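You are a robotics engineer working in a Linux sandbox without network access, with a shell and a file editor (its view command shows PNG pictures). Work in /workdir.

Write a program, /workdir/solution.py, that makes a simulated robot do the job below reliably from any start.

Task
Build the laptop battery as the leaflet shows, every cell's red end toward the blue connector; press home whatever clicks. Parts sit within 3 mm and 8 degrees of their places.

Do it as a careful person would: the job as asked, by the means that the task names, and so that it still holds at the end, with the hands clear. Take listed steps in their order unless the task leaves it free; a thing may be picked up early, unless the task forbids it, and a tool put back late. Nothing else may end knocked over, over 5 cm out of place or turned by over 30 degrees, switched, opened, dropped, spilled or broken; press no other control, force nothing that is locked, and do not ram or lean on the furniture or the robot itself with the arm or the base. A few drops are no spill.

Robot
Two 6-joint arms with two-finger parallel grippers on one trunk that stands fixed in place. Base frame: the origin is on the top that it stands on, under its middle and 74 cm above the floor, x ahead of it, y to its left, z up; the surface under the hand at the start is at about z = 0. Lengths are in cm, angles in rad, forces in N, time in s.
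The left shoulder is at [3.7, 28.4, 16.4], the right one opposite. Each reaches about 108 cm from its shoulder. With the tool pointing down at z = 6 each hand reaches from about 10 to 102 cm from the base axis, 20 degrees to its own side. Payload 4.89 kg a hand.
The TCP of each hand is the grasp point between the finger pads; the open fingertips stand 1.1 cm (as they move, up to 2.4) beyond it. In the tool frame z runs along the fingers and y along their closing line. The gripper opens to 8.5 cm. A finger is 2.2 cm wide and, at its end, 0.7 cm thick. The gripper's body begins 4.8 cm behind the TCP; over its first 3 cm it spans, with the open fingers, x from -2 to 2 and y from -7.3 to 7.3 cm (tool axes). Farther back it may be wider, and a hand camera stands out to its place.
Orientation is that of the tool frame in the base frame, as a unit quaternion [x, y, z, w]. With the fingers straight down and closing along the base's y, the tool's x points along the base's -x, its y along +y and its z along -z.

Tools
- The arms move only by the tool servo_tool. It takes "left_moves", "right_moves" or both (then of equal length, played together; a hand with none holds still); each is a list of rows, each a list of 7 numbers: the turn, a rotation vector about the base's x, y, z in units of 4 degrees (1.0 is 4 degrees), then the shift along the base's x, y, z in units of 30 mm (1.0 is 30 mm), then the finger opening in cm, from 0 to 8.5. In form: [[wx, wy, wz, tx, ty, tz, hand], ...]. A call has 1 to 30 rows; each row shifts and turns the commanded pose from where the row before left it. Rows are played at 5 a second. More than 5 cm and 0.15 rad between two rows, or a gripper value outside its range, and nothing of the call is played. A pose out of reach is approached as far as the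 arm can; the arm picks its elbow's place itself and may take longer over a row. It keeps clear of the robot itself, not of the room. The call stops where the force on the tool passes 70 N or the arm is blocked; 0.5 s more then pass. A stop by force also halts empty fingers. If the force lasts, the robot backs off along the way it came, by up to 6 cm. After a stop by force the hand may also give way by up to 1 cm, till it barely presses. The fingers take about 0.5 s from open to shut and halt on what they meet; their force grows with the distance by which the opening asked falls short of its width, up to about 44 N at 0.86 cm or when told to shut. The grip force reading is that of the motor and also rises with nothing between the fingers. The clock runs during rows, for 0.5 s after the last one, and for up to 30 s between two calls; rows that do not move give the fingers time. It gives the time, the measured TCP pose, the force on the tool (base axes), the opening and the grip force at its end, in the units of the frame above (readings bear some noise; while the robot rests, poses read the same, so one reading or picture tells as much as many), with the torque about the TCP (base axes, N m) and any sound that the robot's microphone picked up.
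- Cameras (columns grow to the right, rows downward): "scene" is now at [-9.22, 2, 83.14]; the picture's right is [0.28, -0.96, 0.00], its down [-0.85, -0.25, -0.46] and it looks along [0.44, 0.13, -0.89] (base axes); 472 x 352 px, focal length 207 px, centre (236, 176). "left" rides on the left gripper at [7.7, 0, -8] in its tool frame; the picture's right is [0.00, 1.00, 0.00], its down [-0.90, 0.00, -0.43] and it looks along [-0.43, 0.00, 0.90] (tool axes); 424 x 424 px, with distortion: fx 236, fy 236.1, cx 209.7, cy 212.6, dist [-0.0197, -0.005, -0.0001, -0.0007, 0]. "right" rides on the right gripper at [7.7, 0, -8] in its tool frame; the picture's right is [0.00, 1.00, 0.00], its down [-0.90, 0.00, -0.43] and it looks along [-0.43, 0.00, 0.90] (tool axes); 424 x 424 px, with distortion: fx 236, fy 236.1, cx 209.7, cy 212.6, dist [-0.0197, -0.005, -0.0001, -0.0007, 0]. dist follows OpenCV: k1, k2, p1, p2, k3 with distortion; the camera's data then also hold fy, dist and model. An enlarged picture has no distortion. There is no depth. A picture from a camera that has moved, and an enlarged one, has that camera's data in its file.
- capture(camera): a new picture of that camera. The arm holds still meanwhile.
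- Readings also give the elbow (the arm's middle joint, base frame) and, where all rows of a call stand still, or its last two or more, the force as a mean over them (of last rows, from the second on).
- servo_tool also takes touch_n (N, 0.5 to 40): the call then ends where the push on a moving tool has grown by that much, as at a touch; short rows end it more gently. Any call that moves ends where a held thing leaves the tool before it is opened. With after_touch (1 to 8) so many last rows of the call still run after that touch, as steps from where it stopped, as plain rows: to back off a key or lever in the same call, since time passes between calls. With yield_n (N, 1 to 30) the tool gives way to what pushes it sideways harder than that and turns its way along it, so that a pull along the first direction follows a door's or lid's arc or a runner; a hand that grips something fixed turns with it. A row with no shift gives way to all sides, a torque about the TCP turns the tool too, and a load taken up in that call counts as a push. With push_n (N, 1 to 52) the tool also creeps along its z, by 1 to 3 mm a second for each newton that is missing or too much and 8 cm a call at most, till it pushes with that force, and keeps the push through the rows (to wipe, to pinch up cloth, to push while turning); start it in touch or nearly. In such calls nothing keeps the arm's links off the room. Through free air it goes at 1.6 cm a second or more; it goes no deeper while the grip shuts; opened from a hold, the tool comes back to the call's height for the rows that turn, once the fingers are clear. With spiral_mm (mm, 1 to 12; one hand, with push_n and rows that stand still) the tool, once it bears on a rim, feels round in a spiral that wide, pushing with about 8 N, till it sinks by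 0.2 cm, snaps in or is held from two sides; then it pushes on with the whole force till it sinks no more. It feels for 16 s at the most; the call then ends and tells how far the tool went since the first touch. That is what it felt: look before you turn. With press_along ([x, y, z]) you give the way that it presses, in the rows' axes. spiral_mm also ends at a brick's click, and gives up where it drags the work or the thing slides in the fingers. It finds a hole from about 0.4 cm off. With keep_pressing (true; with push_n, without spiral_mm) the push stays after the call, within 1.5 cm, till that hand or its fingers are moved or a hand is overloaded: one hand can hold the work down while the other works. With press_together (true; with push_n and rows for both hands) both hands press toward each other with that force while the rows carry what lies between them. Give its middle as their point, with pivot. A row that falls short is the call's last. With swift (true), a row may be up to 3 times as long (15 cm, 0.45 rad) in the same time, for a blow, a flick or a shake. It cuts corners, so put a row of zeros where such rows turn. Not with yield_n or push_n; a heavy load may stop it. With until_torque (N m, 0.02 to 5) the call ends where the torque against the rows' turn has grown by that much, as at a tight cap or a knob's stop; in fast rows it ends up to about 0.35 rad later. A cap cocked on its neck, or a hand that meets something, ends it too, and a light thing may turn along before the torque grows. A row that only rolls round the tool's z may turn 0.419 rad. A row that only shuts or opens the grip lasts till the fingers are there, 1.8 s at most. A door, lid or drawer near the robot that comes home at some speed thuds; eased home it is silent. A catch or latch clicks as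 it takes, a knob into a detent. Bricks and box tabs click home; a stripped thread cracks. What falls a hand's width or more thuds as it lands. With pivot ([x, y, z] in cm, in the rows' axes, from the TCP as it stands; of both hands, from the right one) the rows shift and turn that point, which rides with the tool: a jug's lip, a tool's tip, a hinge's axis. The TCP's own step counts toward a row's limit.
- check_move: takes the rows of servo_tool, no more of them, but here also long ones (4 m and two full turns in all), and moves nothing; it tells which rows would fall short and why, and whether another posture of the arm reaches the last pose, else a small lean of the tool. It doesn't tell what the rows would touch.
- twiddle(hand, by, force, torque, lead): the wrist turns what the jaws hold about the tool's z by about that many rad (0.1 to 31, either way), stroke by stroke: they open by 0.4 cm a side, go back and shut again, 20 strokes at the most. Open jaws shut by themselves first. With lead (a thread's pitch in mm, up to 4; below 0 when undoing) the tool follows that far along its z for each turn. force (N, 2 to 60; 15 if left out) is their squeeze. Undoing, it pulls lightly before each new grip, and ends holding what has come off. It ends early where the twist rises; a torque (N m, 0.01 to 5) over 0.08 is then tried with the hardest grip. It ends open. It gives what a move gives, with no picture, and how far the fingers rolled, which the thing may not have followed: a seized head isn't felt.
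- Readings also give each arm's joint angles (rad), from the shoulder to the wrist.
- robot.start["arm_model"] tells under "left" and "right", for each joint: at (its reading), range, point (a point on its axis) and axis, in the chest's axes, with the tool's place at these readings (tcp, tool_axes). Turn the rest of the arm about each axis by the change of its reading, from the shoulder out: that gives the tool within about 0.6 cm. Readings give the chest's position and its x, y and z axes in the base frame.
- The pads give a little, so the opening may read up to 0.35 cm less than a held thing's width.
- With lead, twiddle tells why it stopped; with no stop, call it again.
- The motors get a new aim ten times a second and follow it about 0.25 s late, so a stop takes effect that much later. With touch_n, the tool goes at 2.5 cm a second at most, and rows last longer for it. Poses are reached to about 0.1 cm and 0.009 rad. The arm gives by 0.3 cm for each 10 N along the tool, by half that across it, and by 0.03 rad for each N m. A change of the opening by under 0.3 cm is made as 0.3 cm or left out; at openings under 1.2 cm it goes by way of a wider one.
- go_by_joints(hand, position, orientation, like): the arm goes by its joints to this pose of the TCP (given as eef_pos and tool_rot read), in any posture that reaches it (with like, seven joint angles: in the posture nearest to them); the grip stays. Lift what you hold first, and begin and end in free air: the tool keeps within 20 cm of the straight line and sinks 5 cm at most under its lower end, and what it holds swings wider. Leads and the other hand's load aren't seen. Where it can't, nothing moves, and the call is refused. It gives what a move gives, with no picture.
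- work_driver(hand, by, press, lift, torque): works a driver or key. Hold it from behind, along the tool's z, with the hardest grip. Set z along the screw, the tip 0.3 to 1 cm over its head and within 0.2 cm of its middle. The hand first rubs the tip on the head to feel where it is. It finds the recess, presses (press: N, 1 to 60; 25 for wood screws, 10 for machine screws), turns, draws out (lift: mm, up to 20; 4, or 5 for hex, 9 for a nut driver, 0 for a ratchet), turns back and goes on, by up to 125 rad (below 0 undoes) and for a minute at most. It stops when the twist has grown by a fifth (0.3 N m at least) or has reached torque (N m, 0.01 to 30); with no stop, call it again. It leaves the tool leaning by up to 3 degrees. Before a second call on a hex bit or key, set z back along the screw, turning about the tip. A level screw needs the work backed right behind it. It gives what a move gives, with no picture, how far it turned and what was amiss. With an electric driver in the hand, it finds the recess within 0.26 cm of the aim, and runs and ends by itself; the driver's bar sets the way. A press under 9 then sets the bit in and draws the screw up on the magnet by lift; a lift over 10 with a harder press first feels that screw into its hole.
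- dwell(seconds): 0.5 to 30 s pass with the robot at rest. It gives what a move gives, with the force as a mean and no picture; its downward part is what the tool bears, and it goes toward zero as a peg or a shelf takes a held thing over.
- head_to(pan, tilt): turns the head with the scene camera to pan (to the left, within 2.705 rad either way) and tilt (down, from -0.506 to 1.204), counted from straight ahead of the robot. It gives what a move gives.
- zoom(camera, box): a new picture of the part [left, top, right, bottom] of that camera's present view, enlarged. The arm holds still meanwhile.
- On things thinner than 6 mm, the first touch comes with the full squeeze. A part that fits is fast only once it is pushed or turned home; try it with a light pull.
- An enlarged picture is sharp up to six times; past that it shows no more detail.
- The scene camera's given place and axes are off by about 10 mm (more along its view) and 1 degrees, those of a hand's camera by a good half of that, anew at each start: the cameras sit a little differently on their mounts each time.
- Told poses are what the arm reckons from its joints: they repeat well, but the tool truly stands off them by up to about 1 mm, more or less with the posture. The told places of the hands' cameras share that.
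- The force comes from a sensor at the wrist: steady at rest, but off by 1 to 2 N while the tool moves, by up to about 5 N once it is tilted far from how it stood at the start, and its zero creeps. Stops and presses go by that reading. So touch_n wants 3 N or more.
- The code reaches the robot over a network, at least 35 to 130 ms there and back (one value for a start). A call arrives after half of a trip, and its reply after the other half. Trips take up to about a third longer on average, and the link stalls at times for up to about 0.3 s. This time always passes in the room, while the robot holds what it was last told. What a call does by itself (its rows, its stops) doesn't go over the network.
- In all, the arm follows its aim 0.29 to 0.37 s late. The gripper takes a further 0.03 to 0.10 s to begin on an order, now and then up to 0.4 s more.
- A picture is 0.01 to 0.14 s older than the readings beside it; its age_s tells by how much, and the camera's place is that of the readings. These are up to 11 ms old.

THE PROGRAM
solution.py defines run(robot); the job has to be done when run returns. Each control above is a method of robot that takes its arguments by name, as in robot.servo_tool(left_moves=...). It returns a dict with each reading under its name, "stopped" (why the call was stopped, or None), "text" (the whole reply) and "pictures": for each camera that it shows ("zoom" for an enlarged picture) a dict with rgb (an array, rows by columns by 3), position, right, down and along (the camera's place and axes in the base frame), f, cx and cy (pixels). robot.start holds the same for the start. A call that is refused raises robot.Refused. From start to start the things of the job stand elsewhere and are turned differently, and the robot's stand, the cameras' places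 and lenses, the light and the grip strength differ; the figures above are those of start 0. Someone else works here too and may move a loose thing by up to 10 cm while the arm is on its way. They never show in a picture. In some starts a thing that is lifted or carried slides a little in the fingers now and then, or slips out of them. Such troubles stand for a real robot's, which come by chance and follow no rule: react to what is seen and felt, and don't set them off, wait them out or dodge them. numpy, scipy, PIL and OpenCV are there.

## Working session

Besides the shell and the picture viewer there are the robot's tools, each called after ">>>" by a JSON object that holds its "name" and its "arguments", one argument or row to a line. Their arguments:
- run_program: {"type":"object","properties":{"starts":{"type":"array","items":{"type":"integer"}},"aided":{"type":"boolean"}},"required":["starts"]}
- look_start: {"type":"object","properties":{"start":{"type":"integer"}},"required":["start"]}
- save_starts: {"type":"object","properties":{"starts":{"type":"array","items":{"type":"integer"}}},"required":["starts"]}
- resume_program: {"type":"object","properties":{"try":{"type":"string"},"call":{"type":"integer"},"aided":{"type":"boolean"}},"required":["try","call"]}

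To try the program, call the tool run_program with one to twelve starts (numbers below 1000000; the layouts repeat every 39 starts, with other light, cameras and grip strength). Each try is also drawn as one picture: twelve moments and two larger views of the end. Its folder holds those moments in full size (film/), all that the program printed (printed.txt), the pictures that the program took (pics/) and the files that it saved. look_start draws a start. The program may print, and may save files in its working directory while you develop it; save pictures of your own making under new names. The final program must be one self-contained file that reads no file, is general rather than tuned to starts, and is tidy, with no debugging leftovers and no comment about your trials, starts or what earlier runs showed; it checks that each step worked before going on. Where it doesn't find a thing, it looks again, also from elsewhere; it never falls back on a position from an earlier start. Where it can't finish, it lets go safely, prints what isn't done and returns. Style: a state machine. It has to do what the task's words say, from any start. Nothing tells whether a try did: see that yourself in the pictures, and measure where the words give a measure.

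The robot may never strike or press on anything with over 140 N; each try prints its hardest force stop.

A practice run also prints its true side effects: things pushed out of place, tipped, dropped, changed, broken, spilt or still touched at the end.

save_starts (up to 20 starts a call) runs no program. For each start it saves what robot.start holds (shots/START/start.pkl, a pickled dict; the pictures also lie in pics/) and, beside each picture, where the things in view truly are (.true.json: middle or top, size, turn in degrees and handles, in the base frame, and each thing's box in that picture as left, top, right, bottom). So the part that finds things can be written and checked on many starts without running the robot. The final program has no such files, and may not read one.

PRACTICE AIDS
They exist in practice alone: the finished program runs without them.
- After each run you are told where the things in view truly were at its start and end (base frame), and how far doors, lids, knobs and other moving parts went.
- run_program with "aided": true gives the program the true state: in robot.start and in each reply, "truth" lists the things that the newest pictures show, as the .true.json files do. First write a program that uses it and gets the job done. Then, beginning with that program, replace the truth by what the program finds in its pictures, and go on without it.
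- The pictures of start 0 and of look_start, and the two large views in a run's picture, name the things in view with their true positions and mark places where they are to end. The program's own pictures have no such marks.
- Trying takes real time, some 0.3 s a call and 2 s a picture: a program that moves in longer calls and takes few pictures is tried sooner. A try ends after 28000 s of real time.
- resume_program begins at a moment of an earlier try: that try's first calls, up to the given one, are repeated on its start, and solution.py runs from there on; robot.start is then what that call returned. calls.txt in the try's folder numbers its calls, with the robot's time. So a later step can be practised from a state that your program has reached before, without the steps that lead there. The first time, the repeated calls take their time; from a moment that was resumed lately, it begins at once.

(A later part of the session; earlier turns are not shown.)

```bash
cd /workdir && cat src/g_task.py
```

```text
# ---------------------------------------------------------------- the job

HOVER = 3.5
LANE = 5.3


def viewpoint(target, distance, zenith, azimuth, off):
    """The hand whose camera sees target from that way, off degrees from the line of the fingers."""
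    rotation = turn(UP, azimuth + 180) @ turn(Y, off - zenith) @ DOWN
    sight = rotation @ vec(-np.sin(np.radians(off)), 0, np.cos(np.radians(off)))
    return Pose(target - distance * sight - rotation @ CAMERA.p, rotation)


def backed_off(tool, distance):
    """The hand drawn back from a grip: upward, within the plane of the pads."""
    return tool.shifted(distance * square_to(UP, tool.R[:, 1]))


def shut_tips(point, across):
    """The hand that stands with its shut fingertips on a point, their breadth along across."""
    return Pose(point + UP * fingertip(0), axes(across, -UP))


class Crew:
    """Both arms at the bench: how they get about, look at things and handle them."""

    def __init__(self, robot):
        self.arms = self.left, self.right = Arm(robot, "left"), Arm(robot, "right")
        self.bases = [Solid(Pose(arm.base * (1, 1, 0), turn(Y, 90)), (44, 16, 16), cylinder=True) for arm in self.arms]
        self.bench = None
        self.arm = self.part = self.place = None    # the arm at work, its part, and the place that is being filled

    def other(self, arm):
        return self.right if arm is self.left else self.left

    def things(self, arm, without=None):
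        """What the arm has to keep clear of, the floor aside."""
        other = self.other(arm)
        hand = [] if other.station else hand_solids(other.pose, other.width)
        return self.bench.things(self.part if arm.grip else without) + hand

    def solids(self, arm):
        return self.bench.floor() + self.things(arm)

    # getting about

    def go(self, arm, goal, opening=OPEN):
        stops = arm.route(goal, self.solids(arm), opening)
        if stops is None:
            raise Trouble("no free way for the %s arm" % arm.name)
        arm.move(*stops, opening=opening)

    def post(self, arm, middle):
        """Where a hand waits, with a view of its half of the bench."""
        return Pose((36, middle + (27 if arm is self.left else -35), 42), turn(Y, 8) @ DOWN)

    def to_post(self, arm):
        if arm.station != "post":
            self.go(arm, self.post(arm, self.bench.board.p[1]))
            arm.station = "post"

    def make_way(self, arm, target):
        """Puts the other arm where it leaves room for this one to work at target: at its post, or else overhead."""
        other = self.other(arm)
        wanted = "overhead" if other.side * (target[1] - self.bench.board.p[1]) > 14 else "post"
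        if arm.station == "overhead":
            self.to_post(other)
            self.to_post(arm)
        if other.station == wanted or other.station and arm.grip:
            return
        if other.station == "overhead":
            self.to_post(arm)
        self.to_post(other)
        if wanted == "overhead":
            self.to_post(arm)
            self.go(other, other.posed(vec(25, 14 * other.side, 62), -UP, 0))
            other.station = "overhead"

    def low_route(self, arm, goal, by_lane=False, then=()):
        """A way for the held part that keeps low, and off the shell if asked, so that little comes of it if it slips."""
        shell = self.bench.shell
        here, there = (shell.local(tool(arm.grip.held.p)) for tool in (arm.aim, goal))
        bends = []
        if by_lane and not self.bench.over_shell(arm.part_pose.p):
            lane = LANE if here[1] > 3 else -LANE
            bends = [(np.clip(here[0], -15.5, 15.5), lane), (there[0], lane)]
        ways = []
        for gap in (3.4, 4.2):
            height = max(there[2], gap + arm.grip.kind.extent((goal @ arm.grip.held).R[2]))
            over = [goal.shifted(shell.R @ (vec(u, v, height) - there)) for u, v in (*bends, there[:2])]
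            ways.append([arm.aim.raised(max(0, height - here[2])), *over, goal])
        return arm.route(goal, self.solids(arm), then=then, ways=ways)

    # looking

    def look(self, arm, target, distance=19, zenith=6, azimuth=180, leeway=180, apart=()):
        """Brings the camera to where it sees target from about that way, and from another than the views of apart do."""
        options = [(abs(swing) / 45 + (far - 1) * 5 + abs(off - zenith) / 10 + abs(steeper) / 8,
                    viewpoint(target, distance * far, zenith + steeper, azimuth + swing, off))
                   for far, swing, steeper, off in product((1, 1.4, 2), range(-150, 181, 30), (0, 14, -12), (6, 22, 38))
                   if abs(swing) <= leeway and zenith + steeper >= 0]
        solids, asked = self.solids(arm), 0
        for _, goal in sorted(options, key=lambda option: option[0]):
            eye = goal(CAMERA.p)
            alike = any(angle_between(eye - target, view.camera.p - target) < 22 for view in apart)
            if asked > 24 or alike or goal.p[0] < 12 or self.bench.hidden(eye, target):
                continue
            if arm.clearance(goal, OPEN, solids + self.bases, arm.load) > 1.2:
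                asked += 1
                stops = arm.route(goal, solids)
                if stops:
                    arm.move(*stops, opening=OPEN)
                    return True
        return False

    def sight_shell(self, arm):
        """Measures from above its ends where the shell lies now; it can slide a little between its brackets."""
        bench = self.bench
        if bench.sighted:
            return
        self.make_way(arm, bench.shell.p)
        for distance in (19, 26):
            ends = sorted(bench.shell([(-10, 0, 1), (10, 0, 1)]), key=lambda end: np.linalg.norm(end - arm.aim.p))
            views = [self.view_of_rim(arm, end, distance) for end in ends]
            bench.follow(find_board(views, bench.board))
            shell = measure_shell(views, bench.shell)
            if shell is not None:
                bench.shell = shell
                break
        else:
            print("The shell's rim doesn't show; the next place is left to be felt for.")
        bench.sighted = True

    def view_of_rim(self, arm, end, distance):
        bench = self.bench
        if not self.look(arm, end, distance, 3, bearing(-bench.board.R[:, 1]), 60):
            raise Trouble("no view of the shell")
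        view = arm.snap(end, 12)
        loose = [part.kind.solid(arm.part_pose if arm.grip and part is self.part else part.pose) for part in bench.parts]
        view.hide(bench.fitted() + loose, 0.12)
        return view

    def look_closely(self):
        """Views of the part from above and from its sides; none if the arm can't get there."""
        arm, part, kind = self.arm, self.part, self.part.kind
        twist, views = (0, 15, -15, 8, -8)[(part.failures + self.bench.misses) % 5], []
        for zenith, azimuth, leeway in [(6, 180, 180)] + [(35, side + twist, kind.leeway) for side in kind.sides(part.pose)]:
            if not self.look(arm, part.pose.p, max(19, 0.85 * kind.field), zenith, azimuth, leeway, views):
                return []
            views.append(arm.snap(part.pose.p, kind.field + (2 if part.proven else 4)))
        return views

    def find_mark(self, pose, views):
        """The pose of the fuse or the connector with its z out of the marked face, for which it looks at the ends."""
        arm, kind = self.arm, self.part.kind
        for sign in sorted((1, -1), key=lambda s: s * pose.R[0, 2]):
            if kind.orient(pose, views) is None and self.look(arm, pose.p, 19, 38, bearing(sign * pose.R[:, 2]), 30):
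                views.append(arm.snap(pose.p, kind.field))
        return kind.named(pose, views)

    def find_top(self, pose):
        """The pose of a slab that lies flat with its z toward the top edge, for which it looks at both ends face on."""
        arm, kind, uprightness = self.arm, self.part.kind, 0
        for end in kind.ends(pose):
            tilt = angle_between(end.R[:, 2], UP)
            if self.look(arm, end.p, 15, tilt, *((bearing(end.R[:, 2]), 30) if tilt > 12 else (180, 180))):
                uprightness += kind.uprightness(end, arm.snap(end.p, 4))
        return pose if uprightness >= 0 else pose @ spin(X, 180)

    def right_way_up(self, pose, views):
        """The part's pose with its z toward what is to be its top."""
        if isinstance(self.part.kind, Block):
            return self.find_mark(pose, views)
        if isinstance(self.part.kind, Slab) and abs(pose.R[2, 2]) < 0.6:
            return self.find_top(pose)
        return pose

    # taking hold and letting go

    def seat_for(self, grip):
        """Of the seat's poses that look alike, the one that suits the grip best, and what speaks against it; or None."""
        arm, bench, options = self.arm, self.bench, []
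        for seat in bench.seats(self.place):
            tool = grip.tool_at(seat)
            if arm.clearance(tool.raised(0.3), grip.width + 1, bench.floor() + bench.leaflet_solids()) > 0.2:
                room = arm.clearance(tool, grip.width, bench.fitted((PLATE,)))
                options.append((seat, abs(arm.roll(tool)) / 240 + 4 * max(0, 0.45 - room)))
        return min(options, key=lambda option: option[1], default=None)

    def make_room(self, grip, floor, things):
        """Sets how wide the fingers open for a grip, and gives the room that they then have; 0 if they have none."""
        arm = self.arm
        for slack in grip.kind.slacks:
            grip.opening = min(OPEN, grip.width + slack)
            grip.grounded = grip.flush and arm.clearance(grip.tool, grip.opening, floor + things) < 0.08
            tool = grip.tool.raised(0.3 * grip.grounded)
            if min(arm.clearance(tool, opening, floor) for opening in (grip.width, grip.opening)) < 0.05:
                continue
            room = min(arm.clearance(backed_off(tool, rise), grip.opening, things) for rise in (0, 1, HOVER))
            if room > 0.08:
                return min(room, 0.5) - (grip.kind.slacks[0] - slack) / 8
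        return 0

    def any_room(self, grips):
        floor, things = self.bench.floor(), self.things(self.arm, self.part) + self.bases
        return any(grip.from_above and self.make_room(grip, floor, things) for grip in grips)

    def pushes(self):
        """Pushes that bring the part to where a grip has room, the shortest first: the hand's first pose, and its way."""
        arm, bench, pose, kind = self.arm, self.bench, self.part.pose, self.part.kind
        walls = self.things(arm, self.part) + self.bases + ([] if bench.over_board(pose.p) else bench.floor()[1:])
        body, heading = pose(kind.points), bearing(pose.R[:, np.argmax(kind.size)])
        foot = vec(*pose.p[:2], body[:, 2].min() + 0.15)
        least = np.clip(min(wall.distance(body).min() for wall in walls), -0.1, 0.2) - 0.1
        for length, askew, side in product((2, 4, 5, 7, 11), (0, 6, -6, 12, -12, 22, -22), (0, 90, 180, 270)):
            axis, way = (turn(UP, heading + side + degrees) @ X for degrees in (0, askew))
            path, goal = np.linspace(0, length, 2 * length + 1)[:, None] * way, pose.shifted(length * way)
            swept = np.vstack(body + path[:, None])
            if bench.ground(goal.p + 2 * way) != bench.ground(pose.p) or any(wall.distance(swept).min() < least for wall in walls):
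                continue
            behind = foot - axis * (kind.extent(axis @ pose.R) + 1.6)
            hands = (tips for aside in (0, 0.5, -0.5, 1, -1) for tips in sorted(
                (shut_tips(behind + aside * np.cross(UP, axis), turn(UP, degrees) @ axis) for degrees in (0, 90, 180, 270)),
                key=lambda tips: abs(arm.roll(tips))))
            tips = next((tips for tips in hands if all(arm.clearance(tips.shifted(shift), 0, walls) > 0.05 for shift in path[::2])), None)
            if tips and self.any_room(kind.grips(goal, self.place)):
                yield tips, (length + 0.5) * way

    def plan_grip(self, grips, without, passed_over=0):
        """The best of the grips that has room and is in reach, with the way to it; or None."""
        arm = self.arm
        floor, things = self.bench.floor(), self.things(arm, without) + self.bases
        options = []
        for cost, grip in sorted(((g.cost + abs(arm.roll(g.tool)) / 120, g) for g in grips), key=lambda option: option[0]):
            if len(options) > 16 or not grip.from_above:
                continue
            if grip.purpose == "fit" and without is self.part:
                choice = self.seat_for(grip)
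                if choice is None:
                    continue
                cost += choice[1]
            room = self.make_room(grip, floor, things)
            if room:
                options.append((cost - 3 * room, grip))
        options.sort(key=lambda option: option[0])
        first = min(passed_over, len(options) // 2)
        for _, grip in options[first:] + options[:first]:
            hover = backed_off(grip.tool, HOVER)
            grip.stops = arm.route(hover, self.solids(arm), grip.opening, then=[grip.tool, grip.tool.raised(HOVER)])
            if grip.stops:
                return grip
        return None

    def aim_again(self, grip):
        """Corrects the grip by a look from just above the part, which somebody may also have moved meanwhile."""
        arm, part, kind = self.arm, self.part, self.part.kind
        pose, support = fit(kind, part.pose, [arm.snap(part.pose.p, kind.field)], vec(0.15, 0.15, 0.01, 0.1, 0.1, 3), reach=0.35)
        if support < 0.3 or pose.cm_from(part.pose) > 0.3:
            if part.doubted is None or part.doubted.cm_from(part.pose) > 0.2:
                part.doubted = part.pose
                raise Trouble("the %s seems to have moved" % kind.name)
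            return
        if kind.size[0] > 10:
            pose = pose.shifted(-part.pose.local(pose.p)[0] * pose.R[:, 0])
        grip.part_pose, part.pose = pose @ part.pose.inverse() @ grip.part_pose, pose

    def take(self, grip):
        """Comes down from over the part, shuts the fingers on it, and notes where it sits in them."""
        arm, kind = self.arm, grip.kind
        arm.move(backed_off(grip.tool, 2.2), step=1.0)
        if grip.grounded:
            touched = arm.feel(grip.tool.raised(-0.25), 4, fast_for=1.5)
        else:
            touched = arm.feel(grip.tool, 5, step=0.25, fast_for=1.0)
        if touched and arm.pose.p[2] - grip.tool.p[2] > (0.4 if grip.grounded else 0.2):
            raise Trouble("the fingers met something on the way to the %s" % kind.name)
        middle = arm.pose.local(grip.part_pose.p) * (1, 0, 1)
        if touched and grip.grounded:
            middle[2] = fingertip(grip.width) - kind.boundary(grip.part_pose.R[2])
            arm.play([arm.aim.raised(-0.06)])
        arm.set_fingers(grip.width - 0.6 if grip.purpose == "pass" else 0)
        if not arm.has(grip):
            raise Trouble("the fingers missed the %s" % kind.name)
        grip.held = Pose(middle, grip.held.R)
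< truncated lines 287-573 >
... views = self.look_closely()
            if not views:
                continue
            pose, support = kind.recognise(part, views, bench)
            if support < (0.36 if bench.over_shell(pose.p) else 0.45):
                print("The %s is not where it was expected." % kind.name)
                bench.strike_off(part)
                self.lost = part.pose.p
                self.place.tries -= bench.wanted(kind) <= 0
                return "choose"
            bench.update(part, self.right_way_up(pose, views))
            bench.note_neighbours(part, views)
            place, seat = bench.place_of(part)
            if part.inverted:
                part.pose = (seat or part.pose) @ spin(X, 180)
            elif place and not part.pressed and kind is self.place.kind:
                place.snaps_before = self.place.snaps_before
                self.place, part.pose = place, seat
                return "press"
            fitting = kind is self.place.kind and bench.sighted
            self.grip = self.plan_grip(kind.grips(part.pose, self.place) if fitting else kind.moving_grips(part.pose), part, part.failures)
            if self.grip:
                return "clear_way" if part.failures % 6 == 4 else "pick"
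        return "clear_way"

    def clear_way(self):
        """No grip has room, or none works: takes another part first, or moves a neighbour away, or pushes this one into the open."""
        part = self.part
        part.failures += 1
        if part.failures == 1 or part.kind is not self.place.kind:
            return "choose"
        neighbours = [other for other in self.bench.neighbours(part) if other.kind not in (PLATE, CIRCUIT)]
        if neighbours and part.failures % 2 == 0:
            self.part = min(neighbours, key=lambda other: (other.failures, other.pose.cm_from(part.pose)))
            return "examine"
        return "nudge" if part.proven else "choose"

    def nudge(self):
        """Pushes the part along with the shut fingertips, to where there is room to take it."""
        bench, part = self.bench, self.part
        self.arm = arm = self.left if part.pose.p[1] - bench.board.p[1] > 14 else self.right
        self.make_way(arm, part.pose.p)
        for tips, way in islice(self.pushes(), 6):
            stops = arm.route(tips.raised(3), self.solids(arm), 0, then=[tips, tips.shifted(way)])
            if stops:
                arm.move(*stops, opening=0)
                bench.sighted = bench.sighted and not bench.over_shell(part.pose.p, 5)
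                if arm.feel(tips.raised(-0.2), 4, fast_for=2.0) and arm.pose.p[2] > tips.p[2] + 0.2:
                    raise Trouble("the fingers met something beside the %s" % part.kind.name)
                arm.feel(arm.aim.shifted(way), 10, step=0.3)
                part.pose = part.pose.shifted(unit(way) * max(0, (arm.pose.p - tips.p) @ unit(way) - 0.5))
                part.proven = part.pressed = False
                arm.move(arm.aim.shifted(-0.4 * unit(way)), arm.aim.shifted(-0.4 * unit(way)).raised(HOVER), step=1.0)
                break
        return "choose"

    def pick(self):
        """Takes the part, from where it lies or from the other hand."""
        arm, part, grip = self.arm, self.part, self.grip
        giver = self.other(arm)
        arm.move(*grip.stops, opening=grip.opening)
        self.aim_again(grip)
        part.failures += 1
        self.take(grip)
        part.failures -= 1
        part.pressed, arm.grip = False, grip
        if giver.grip:
            opening, giver.grip = giver.grip.opening, None
            giver.set_fingers(opening)
            giver.move(giver.aim.shifted(-2 * giver.aim.R[:, 2]), step=0.5)
            giver.move(giver.aim.shifted(-6 * giver.aim.R[:, 2]), step=1.5)
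            self.to_post(giver)
        else:
            self.bench.sighted = self.bench.sighted and not self.bench.over_shell(part.pose.p, 1)
            if arm.feel(arm.aim.raised(1.2), 18, step=0.3):
                self.let_go(arm, grip.opening)
                raise Trouble("the %s is caught" % part.kind.name)
            arm.move(arm.aim.raised(1.8), step=1.0)
        return {"fit": "insert", "pass": "hand_over"}.get(grip.purpose, "set_aside")

    def hand_over(self):
        """Holds a slab that lay flat out to the other hand, which is to take it by its top."""
        giver, taker, bench, part, kind = self.arm, self.other(self.arm), self.bench, self.part, self.part.kind
        toward = giver.side * bench.board.R[:, 0]
        approach = turn(np.cross(toward, UP), 52) @ -UP
        solids, options = self.solids(giver) + self.bases, []
        for (u, v), sign in product(Bench.CLEARINGS, (1, -1)):
            tool = Pose((0, 0, 0), axes(sign * bench.board.R[:, 1], approach))
            tool = tool.shifted(bench.board((u, v, 4.6)) - tool(giver.grip.held.p))
            takes = [grip.tool for grip in kind.fitting_grips(tool @ giver.grip.held, self.place) if grip.from_above]
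            if giver.clearance(tool, giver.width, solids, giver.load) > 1 and any(taker.clearance(t, 6, solids) > 1.5 for t in takes):
                options.append((tool.cm_from(giver.aim) / 15 + abs(giver.roll(tool)) / 90 + abs(u - 14) / 10, tool))
        options.sort(key=lambda option: option[0])
        stops = next(filter(None, (self.low_route(giver, tool) for _, tool in options[2 * part.failures:] or options)), None)
        part.failures += 1
        if stops is None:
            raise Trouble("no room to hand the %s over" % kind.name)
        giver.move(*stops, step=2.5)
        part.pose = giver.part_pose
        self.to_post(taker)
        self.arm, views = taker, []
        for swing in (-25, 25) if kind is PLATE else ():
            if self.look(taker, part.pose.p, 19, 60, bearing(toward) + swing, 30, views):
                views.append(taker.snap(part.pose.p, kind.field))
        pose, support = fit(kind, part.pose, views, vec(0.3, 0.2, 0.3, 6, 5, 2), giver.pose.R, 0.5)
        part.pose = pose if support > 0.3 else part.pose
        self.grip = self.plan_grip(kind.fitting_grips(part.pose, self.place), part)
        if self.grip is None:
            raise Trouble("the other hand cannot take the %s" % kind.name)
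        part.failures -= 1
        return "pick"

    def set_aside(self):
        """Puts the part down on a clear stretch of the board, rolled over if the grip is for that."""
        arm, part, grip = self.arm, self.part, self.arm.grip
        wanted = part.kind is self.place.kind
        spots = self.clear_spots(grip)
        spots = spots[min(3 * part.failures, len(spots) // 2):][:30]
        part.failures += 1
        for tool in chain(filter(self.workable, spots) if wanted and grip.purpose == "move" else (), spots):
            stops = self.low_route(arm, tool.raised(3), then=[tool])
            if stops and self.is_free(tool, stops):
                self.put_down(arm, 3.4)
                part.failures, part.inverted = 0, part.inverted and grip.purpose != "roll"
                return "examine" if wanted and grip.purpose == "roll" else "choose"
        self.put_down(arm, arm.part_pose.p[2] - self.bench.ground(arm.part_pose.p))
        raise Trouble("no room to put the %s aside" % part.kind.name)

    # putting it in

    def insert(self):
        """Carries the part to its place and lowers it in by feel."""
        arm, bench, part, kind = self.arm, self.bench, self.part, self.part.kind
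        for _ in range(2):
            self.sight_shell(arm)
            seat = (self.seat_for(arm.grip) or [None])[0]
            stops = seat and self.low_route(arm, arm.grip.tool_at(seat).raised(kind.entry + 1.2), kind.size[0] < 10)
            if not stops:
                raise Trouble("no way to the place of the %s" % kind.name)
            arm.move(*stops, step=2.5)
            self.check_hold()
            bench.sighted = False
            if self.feel_in(seat):
                part.pose = seat
                self.let_go(arm, arm.grip.width + kind.release)
                return "press"
            arm.move(arm.aim.raised(2), step=1.0)
            if kind is COVER:
                break
        part.failures += 1
        raise Trouble("the %s does not go in" % kind.name)

    def press(self):
        """Feels with shut fingers how high the part stands, and presses it home where it is made to snap or sits tight."""
        arm, part, kind = self.arm, self.part, self.part.kind
        self.heights = []
        for x in kind.press_points:
            tips = self.tips_on(x)
            self.go(arm, tips.raised(2.5), 0)
            self.bench.sighted = False
            height = self.height_under(arm, tips)
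            force = 52 if kind.snaps and not self.snapped else 20 if height > 0.12 else 0
            if force and -0.4 < height < kind.caught + 0.25:
                arm.push(force, tips.p[2] - 0.4)
                arm.move(tips.raised(height + 0.7), step=0.5)
                height = self.height_under(arm, tips)
            self.heights.append(height)
            arm.move(tips.raised(2.5), step=1.0)
        part.pressed = True
        return "check"

    def check(self):
        """Judges whether the part is home: by its snap, by how high it stands, and by sight where it has play."""
        arm, bench, place, part, kind = self.arm, self.bench, self.place, self.part, self.part.kind
        home = all(abs(height) < 0.28 for height in self.heights)
        if kind.snaps:
            home = self.snapped
            part.inverted = kind is CLAMP and not home and abs(self.heights[0]) < 0.12
        elif home and kind.play is not None:
            twin = bench.shell.inverse() @ part.pose
            self.sight_shell(arm)
            seat = bench.shell @ twin
            if not self.look(arm, seat.p, 19, 3, bearing(-bench.board.R[:, 1]), 60):
                raise Trouble("no view of the %s" % kind.name)
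            view = arm.snap(seat.p, kind.field)
            part.pose, support = fit(kind, seat, [view], vec(0.3, 0.2, 0.01, 0.5, 0.5, 3), seat.R, 0.5)
            off = np.abs(seat.local(part.pose.p)[:2])
            home = np.all(off < kind.play) and part.pose.degrees_from(seat) < 6 and support > (0.4 if kind is CIRCUIT else 0.6)
            if home and kind is CIRCUIT and place.corrections < 3:
                part.pose = seat.shifted(kind.overhang(view, seat) * seat.R[:, 1])
                if part.pose.cm_from(seat) > 0.125:
                    return "prop_up"
        if home:
            place.filled = True
            bench.parts.remove(part)
        else:
            print("The %s is not home." % kind.name)
            part.proven = False
        return "choose"

    def prop_up(self):
        """Sets the shut fingertips on the top edge of the protection board, which leans in its channel, and draws it upright."""
        arm, bench, part = self.arm, self.bench, self.part
        self.place.corrections += 1
        back = -1.3 * bench.seats(self.place)[0].local(part.pose.p)[1] * bench.shell.R[:, 1]
        tips = self.tips_on(0)
        self.go(arm, tips.raised(2.5), 0)
        bench.sighted = False
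        self.height_under(arm, tips)
        pressing = arm.aim.raised(-0.1)
        arm.play([pressing] + arm.sweep(pressing, pressing.shifted(back), step=0.08) + [pressing.shifted(back)] * 2)
        arm.move(arm.aim.raised(0.5), step=0.15)
        arm.move(arm.aim.raised(2), step=1.0)
        part.pose = min(bench.seats(self.place), key=part.pose.degrees_from)
        return "check"

    def inspect(self):
        """Looks along a contact plate in the shell to see whether it has come to lean, or has left its slot."""
        self.arm = arm = self.right
        bench, plate = self.bench, self.place.upright[0]
        self.sight_shell(arm)
        self.make_way(arm, bench.shell.p)
        seat = bench.seats(plate)[0]
        if plate.corrections < 5 and self.look(arm, seat((0, -1.3, 0.5)), 17, 45, bearing(-bench.shell.R[:, 1]), 0):
            pose, support = STANDING_PLATE.measure(seat, [arm.snap(seat((0, -1.0, 0.6)), 5.5)])
            if support < 0.5:
                plate.filled, plate.corrections = False, plate.corrections + 3
                bench.parts.append(Part(PLATE, seat))
                return "choose"
            if angle_between(pose.R[:, 2], UP) > 4.5:
                self.grip = self.plan_grip(PLATE.fitting_grips(pose, plate), plate)
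                if self.grip:
                    plate.corrections += 1
                    return "straighten"
        self.place.upright.pop(0)
        return "choose"

    def straighten(self):
        """Takes the leaning plate by its ends and sets it upright in its slot."""
        arm, bench, grip = self.arm, self.bench, self.grip
        seat = bench.seats(self.place.upright[0])[0]
        arm.move(*grip.stops, opening=grip.opening)
        bench.sighted = False
        self.take(grip)
        held = arm.pose @ grip.held
        goal = grip.tool_at(Pose(held.p + seat.R[:, 0] * -seat.local(held.p)[0], seat.R)).raised(0.04)
        arm.play(arm.sweep(arm.aim, goal, step=0.1, swing=2) + [goal] * 2, touch_n=12)
        self.let_go(arm, grip.width + PLATE.release)
        return "choose"

    # trouble and the end

    def recover(self):
        """Backs the hands off and sees what they still hold, so that the job can be taken up again from what is seen."""
        held = any(arm.grip for arm in self.arms)
        for arm in sorted(self.arms, key=lambda arm: arm.grip is not None):
            if not arm.is_at(arm.aim, 0.2, 1):
                arm.play(arm.sweep(arm.aim, arm.pose, step=1.0))
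            if arm.grip:
                arm.set_fingers(0)
                if not arm.has(arm.grip):
                    self.note_fall(arm.part_pose)
                    arm.grip = None
            if arm.station is None and arm.pose.p[2] < TRAVEL_HEIGHT + 3:
                if arm.grip is None:
                    arm.set_fingers(max(arm.opening, arm.width + 0.6))
                outward = square_to(arm.aim.p - arm.base, UP) * max(0, 2.5 - arm.elbow_room(arm.aim))
                arm.feel(backed_off(arm.aim, 2.5).shifted(outward), 20, step=0.4)
        if self.bench is None:
            return "survey"
        self.bench.sighted = False
        holder = next((arm for arm in self.arms if arm.grip), None)
        if holder:
            self.to_post(self.other(holder))
            self.arm = holder
            return "set_aside"
        return "examine" if held else "choose" if self.place else "calibrate"

    def leave(self):
        """Puts down what is still held and takes both hands clear of the work."""
        if self.bench is not None:
            for arm in sorted(self.arms, key=lambda arm: (arm.grip is None, arm.station == "overhead")):
                if arm.grip:
                    self.put_down(arm, arm.part_pose.p[2] - self.bench.ground(arm.part_pose.p))
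                self.to_post(arm)
        return "end"


def run(robot):
    Assembly(robot).run()
```

```bash
cd /workdir && sed -n 285,575p src/g_task.py
```

```text
            raise Trouble("the fingers missed the %s" % kind.name)
        grip.held = Pose(middle, grip.held.R)

    def check_hold(self):
        """Sees whether the part has slid down in the fingers."""
        arm, grip = self.arm, self.arm.grip
        if not arm.has(grip):
            raise Trouble("the %s is no longer in the fingers" % grip.kind.name)
        views = [arm.snap(arm.part_pose.p, max(grip.kind.field, 9))]
        _, as_taken = fit(grip.kind, arm.part_pose, views, vec(0.03, 0.02, 0.03, 0.3, 1, 0.3), arm.pose.R, 0.15)
        pose, support = fit(grip.kind, arm.part_pose, views, vec(0.03, 0.02, 0.4, 0.3, 3, 0.3), arm.pose.R, 0.5)
        if support > max(0.4, as_taken + 0.12):
            grip.held = arm.pose.inverse() @ pose

    def let_go(self, arm, opening):
        arm.grip = None
        arm.set_fingers(opening)
        arm.move(backed_off(arm.aim, 1.0), step=0.35)
        arm.move(backed_off(arm.aim, HOVER), step=1.5)

    def put_down(self, arm, fall):
        """Lowers the held part, by fall at the most, onto what is under it and leaves it there."""
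        arm.feel(arm.aim.raised(-fall), 4, fast_for=fall - 1.1)
        arm.move(arm.aim.raised(0.08))
        self.part.pose = arm.part_pose
        self.let_go(arm, arm.grip.opening)

    def clear_spots(self, grip):
        """Poses of the hand that put the held part down on a clear stretch of the board, the best first."""
        arm, bench, kind = self.arm, self.bench, grip.kind
        along = max(np.eye(3), key=lambda axis: (abs(axis @ grip.landing) < 0.75) * (axis @ kind.size))
        resting, floor, things = axes(along, -grip.landing).T, bench.floor(), self.things(arm) + self.bases
        options = []
        for (u, v), yaw in product(Bench.CLEARINGS, range(0, 360, 45)):
            pose = bench.board @ Pose((u, v, grip.landing_height), turn(UP, yaw) @ resting)
            if arm.side * (pose.p[1] - bench.board.p[1]) > -14 and all(map(bench.over_board, pose(corners(kind.size + 1)))):
                tool, room = grip.tool_at(pose), min(solid.distance(pose(kind.points)).min() for solid in things)
                awkward = abs(arm.roll(tool)) / 90 + 2 * abs(np.sin(np.radians(yaw))) + 3 * (pose.cm_from(grip.part_pose) < 3)
                if room > 0.8:
                    options.append((pose.cm_from(arm.pose) / 25 + awkward - min(room, 4), tool))
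        return [tool for _, tool in sorted(options, key=lambda option: option[0])
                if arm.clearance(tool, grip.opening, things) > 0.6 and arm.clearance(tool.raised(0.3), grip.width, floor) > 0.1]

    def workable(self, tool):
        """Whether the held part, put down from this pose, leaves room for a grip that gets on with it."""
        kind, pose = self.part.kind, laid_flat(tool @ self.arm.grip.held)
        return self.any_room(chain(kind.fitting_grips(pose, self.place), kind.righting_grips(pose)))

    def is_free(self, tool, stops):
        """Carries the held part to over a spot, and looks whether something has come to lie there meanwhile."""
        arm = self.arm
        arm.move(*stops, step=2.5)
        view = arm.snap(tool(arm.grip.held.p), 14)
        view.hide([self.part.kind.solid(arm.part_pose)], 0.4)
        self.bench.take_in(view)
        return arm.clearance(tool, arm.grip.opening, self.things(arm), arm.load) > 0.4

    def note_fall(self, pose):
        """Expects the part, which has left the fingers at pose, to lie below that."""
        bench, part = self.bench, self.part
        rest = bench.top + 0.6 if bench.over_shell(pose.p) else bench.ground(pose.p)
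        part.pose = pose.raised(min(0, rest + min(part.kind.size) / 2 - pose.p[2]))
        part.proven = part.pressed = part.inverted = False
        bench.sighted = bench.sighted and not bench.over_shell(pose.p, 5)

    # fitting

    def feel_in(self, seat):
        """Lowers the part at and round its seat, going on from wherever it got lower, till it sinks in; False if never."""
        arm, bench, kind = self.arm, self.bench, self.place.kind
        battery, opening = bench.battery(), arm.grip.width + kind.release
        drop = next(d for d in np.arange(0, 1.3, 0.05) if d > 1.1 or arm.clearance(arm.grip.tool_at(seat.raised(d)), opening, battery) > -0.03)
        drop = drop if drop > 0.18 and not kind.snaps else -0.1 - 0.04 * kind.gentle

        def gap_at(spot):
            along, across, around = spot * kind.steps
            goal = arm.grip.tool_at(seat.shifted(bench.shell.R @ vec(along, across, 0)) @ spin(UP, around))
            over = goal.raised(kind.entry + 0.1)
            arm.move(arm.aim.raised(np.clip(over.p[2] - arm.aim.p[2], 0, 0.5)), over, step=0.7)
            arm.settle()
            if arm.feel(goal.raised(drop), kind.gentle):
                arm.play([arm.aim.raised(0.03)])
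            return arm.pose.p[2] - goal.p[2]

        nudges = sorted(product(range(-3, 4), range(-3, 4), (0, 1, -1)), key=lambda n: np.linalg.norm(n * vec(1.1, 1, 1.9)))
        gaps, centre = {}, (0, 0, 0)
        while len(gaps) < 23:
            spot = next(spot for spot in (tuple(np.add(centre, nudge)) for nudge in nudges) if spot not in gaps)
            gaps[spot] = gap_at(spot)
            if self.snapped or gaps[spot] < max(kind.caught, drop + 0.15):
                return True
            if gaps[spot] < gaps[centre] - 0.12:
                centre = spot
        lowest = min(gaps, key=gaps.get)
        sunk = kind.snaps and gaps[lowest] < min(np.median(list(gaps.values())) - 0.15, kind.caught + 0.3)
        return sunk and gap_at(lowest) < gaps[lowest] + 0.08

    @property
    def snapped(self):
        """Whether a catch has been heard to take for the place that is being filled."""
        return self.place.kind.snaps and self.left.snaps + self.right.snaps > self.place.snaps_before

    def tips_on(self, x):
        """The hand that stands with its shut fingertips on the part's top, x along from its middle."""
        arm, pose, kind = self.arm, self.part.pose, self.part.kind
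        top, across = pose((x, 0, kind.size[2] / 2)), pose.R @ np.cross(kind.closing, UP)
        return min((shut_tips(top, sign * across) for sign in (1, -1)), key=lambda tips: abs(arm.roll(tips) - arm.roll(arm.aim) / 2))

    @staticmethod
    def height_under(arm, tips):
        """How much higher than expected the shut fingertips meet what is under them."""
        arm.feel(tips.raised(-0.7), 5, fast_for=arm.aim.p[2] - tips.p[2] - 0.8)
        return arm.pose.p[2] - tips.p[2]


class Assembly(Crew):
    """The state machine.  Each state is a method that returns the name of the next state."""

    TRIES, SETBACKS = 16, 80
    CALIBRATION_VIEWS = ((90, 36, 24, 18, 0), (90, -8, 19, 12, 0), (0, 4, 22, 12, -8), (0, 2, 32, 12, 0), (0, 4, 22, 12, 8),
                         (-90, -8, 19, 12, 0), (-90, 36, 24, 18, 0))

    def __init__(self, robot):
        super().__init__(robot)
        self.troubles = (Trouble, robot.Refused, ArithmeticError, ValueError, RuntimeError, cv2.error)
        self.setbacks = 0
        self.grip = None        # the grip that is planned
        self.lost = None        # where a part was last expected in vain
        self.heights = []       # how much too high the part that was put in last stands, at each point felt

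    def run(self):
        state = "survey"
        while state != "end":
            try:
                state = getattr(self, state)()
            except self.troubles as trouble:
                print("%s: %s" % (state, trouble))
                self.setbacks += 1
                state = "end" if self.setbacks > self.SETBACKS + 4 else "leave" if self.setbacks > self.SETBACKS else "recover"
        missing = [str(place) for place in (self.bench.places if self.bench else leaflet_steps()) if not place.filled]
        print("Not done: " + "; ".join(missing) if missing else "The battery is built.")

    # getting to know the bench

    def survey(self):
        """Finds the lower shell by the red plus signs on its floor."""
        for middle in (10, -5, 25):
            for arm in self.arms:
                arm.move(arm.aim.raised(max(0, 38 - arm.aim.p[2])), self.post(arm, middle))
            for arm, view in [(arm, arm.snap()) for arm in self.arms]:
                dark = view.blobs(view.value < 0.4 * np.percentile(view.value, 85), 1.8)
                for spot in sorted((m for m, area, _ in dark if 50 < area < 400 and 12 < m[0] < 58), key=lambda m: m[0]):
                    shell = find_crosses(arm.snap(spot, 31), 1.0 + FLOOR)[0]
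                    if shell is not None:
                        self.bench = Bench(shell)
                        return "calibrate"
        print("The lower shell is nowhere to be seen.")
        return "leave"

    def calibrate(self):
        """Finds how each camera sits on its hand, from the plus signs seen from several ways, and makes the arms agree."""
        bench = self.bench
        near = bearing(-bench.shell.R[:, 1])
        for arm in self.arms:
            if arm.calibrated:
                continue
            self.make_way(arm, bench.shell.p)
            target, sightings, solids = bench.shell(CROSSES.mean(axis=0) - X), [], self.solids(arm)
            for swing, zenith, distance, off, aside in self.CALIBRATION_VIEWS:
                goal = viewpoint(target + aside * bench.shell.R[:, 0], distance, zenith, near + swing, off)
                stops = arm.clearance(goal, OPEN, solids) > 0.8 and arm.route(goal, solids)
                if stops:
                    arm.move(*stops, opening=OPEN)
                    view = arm.snap(target, 22)
                    sightings.append((view, find_crosses(view, bench.top + FLOOR, bench.shell)[1]))
            if sum(len(crosses) >= 4 for _, crosses in sightings) < 4:
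                raise Trouble("too few views of the plus signs")
            shell, error = solve_mount(arm, sightings, bench.shell)
            if error > 0.06:
                arm.mount = Pose((0, 0, 0))
                raise Trouble("the views of the plus signs disagree")
            if self.other(arm).calibrated:
                arm.offset = bench.shell.p - shell.p
                arm.snap()
            else:
                bench.board = bench.shell = shell
            arm.calibrated = True
        return "take_stock"

    def take_stock(self):
        """Finds the leaflet, which the arms must not touch, and the loose parts."""
        bench, arm = self.bench, self.right
        self.make_way(arm, bench.shell.p)
        for height, stations in ((27, (-8, 7)), (32, (0, 14)), (32, (-14, 0))):
            views = []
            for u in stations:
                self.go(arm, Pose(bench.board((u, 1, height)), turn(UP, bearing(bench.board.R[:, 1])) @ turn(Y, -8) @ DOWN))
                views.append(arm.snap())
                bench.take_in(arm.snap(bench.board((23, -3, 1)), 19))
            leaflet = find_leaflet(*views, leaflet_pose(bench.board((2, 17, -1)), bearing(bench.board.R[:, 0])))
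            if leaflet is not None:
                bench.leaflet, bench.leaflet_width = leaflet, LEAFLET_SIZE[0] + 1
                break
        self.to_post(arm)
        for arm, u in product((self.right, self.left), (10, 37)):
            bench.take_in(arm.snap(bench.board((-arm.side * u, 3, 0)), 44))
        return "sound"

    def sound(self):
        """Touches the board beside the shell with each hand, to learn how high its fingertips really stand."""
        bench = self.bench
        for arm in self.arms:
            self.make_way(arm, bench.shell.p)
            for u, v in ((9, -LANE), (-9, -LANE), (0, -LANE), (0, LANE)):
                tips = shut_tips(bench.board((u, v, 0)), bench.board.R[:, 0])
                tips = min((tips, tips @ spin(UP, 180)), key=lambda pose: abs(arm.roll(pose)))
                if arm.clearance(tips, 0, self.things(arm)) > 0.5:
                    self.go(arm, tips.raised(3), 0)
                    height = self.height_under(arm, tips)
                    arm.move(tips.raised(3), step=1.0)
                    if abs(height) < 0.45:
                        arm.trim(-height * UP)
                        break
        return "choose"

    def search(self):
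        """Looks round where a part was lost, then all over the bench from several places, till none of its kind is missing."""
        bench, kind = self.bench, self.place.kind
        for view in self.searching_views():
            bench.take_in(view)
            if bench.wanted(kind) <= 0:
                return "choose"
        self.place.searched = True
        if bench.rejected or bench.known(kind):
            bench.rejected = []
            return "choose"
        print("A %s is nowhere to be found." % kind.name)
        return "leave"

    def searching_views(self):
        bench, (lost, self.lost) = self.bench, (self.lost, None)
        if lost is not None:
            arm = self.left if lost[1] - bench.board.p[1] > 13 else self.right
            self.make_way(arm, lost)
            for zenith, azimuth in ((8, 180), (30, 240), (30, 120)):
                if self.look(arm, lost, 30, zenith, azimuth):
                    yield arm.snap(lost, 28)
        for (x, height), u in product(((31, 30), (22, 24), (42, 36)), (0, 18, -18, 36, -36)):
            arm, below = self.left if u < 0 else self.right, vec(x, bench.board.p[1] - u, 0)
            self.make_way(arm, below)
            stops = arm.route(Pose(below + height * UP, turn(Y, 8) @ DOWN), self.solids(arm))
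            if stops:
                arm.move(*stops, opening=OPEN)
                for ahead, aside in product((-10, 12), (-10, 10)):
                    yield arm.snap(below + (ahead, aside, 0), 28)

    # getting hold of a part

    def choose(self):
        """Takes the leaflet's next open place and a part for it."""
        bench = self.bench
        place = self.place = next((place for place in bench.places if not place.filled), None)
        if place is None:
            return "leave"
        if place.upright:
            return "inspect"
        if place.tries == 0:
            place.snaps_before = self.left.snaps + self.right.snaps
        place.tries += 1
        if place.tries > self.TRIES:
            print("The %s could not be put in." % place)
            return "leave"
        parts = bench.known(place.kind)
        if bench.wanted(place.kind) > 0 and not (place.searched and parts):
            return "search"
        self.part = min(parts, key=lambda part: (part.failures, not bench.over_shell(part.pose.p, 3), part.pose.cm_from(bench.shell)))
        return "examine"

    def examine(self):
        """Measures the part from close by, and chooses the hand and the grip."""
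        bench, part, kind = self.bench, self.part, self.part.kind
        on_left = part.pose.p[1] - bench.board.p[1] > (-14 if kind is CELL else 14)
        for self.arm in self.arms if on_left else self.arms[::-1]:
            if np.linalg.norm((part.pose.p - self.arm.base)[:2]) > 92:
                continue
            if not (kind is COVER and bench.over_shell(part.pose.p, 4)):
                self.sight_shell(self.arm)
            self.make_way(self.arm, part.pose.p)
            views = self.look_closely()
            if not views:
                continue
```

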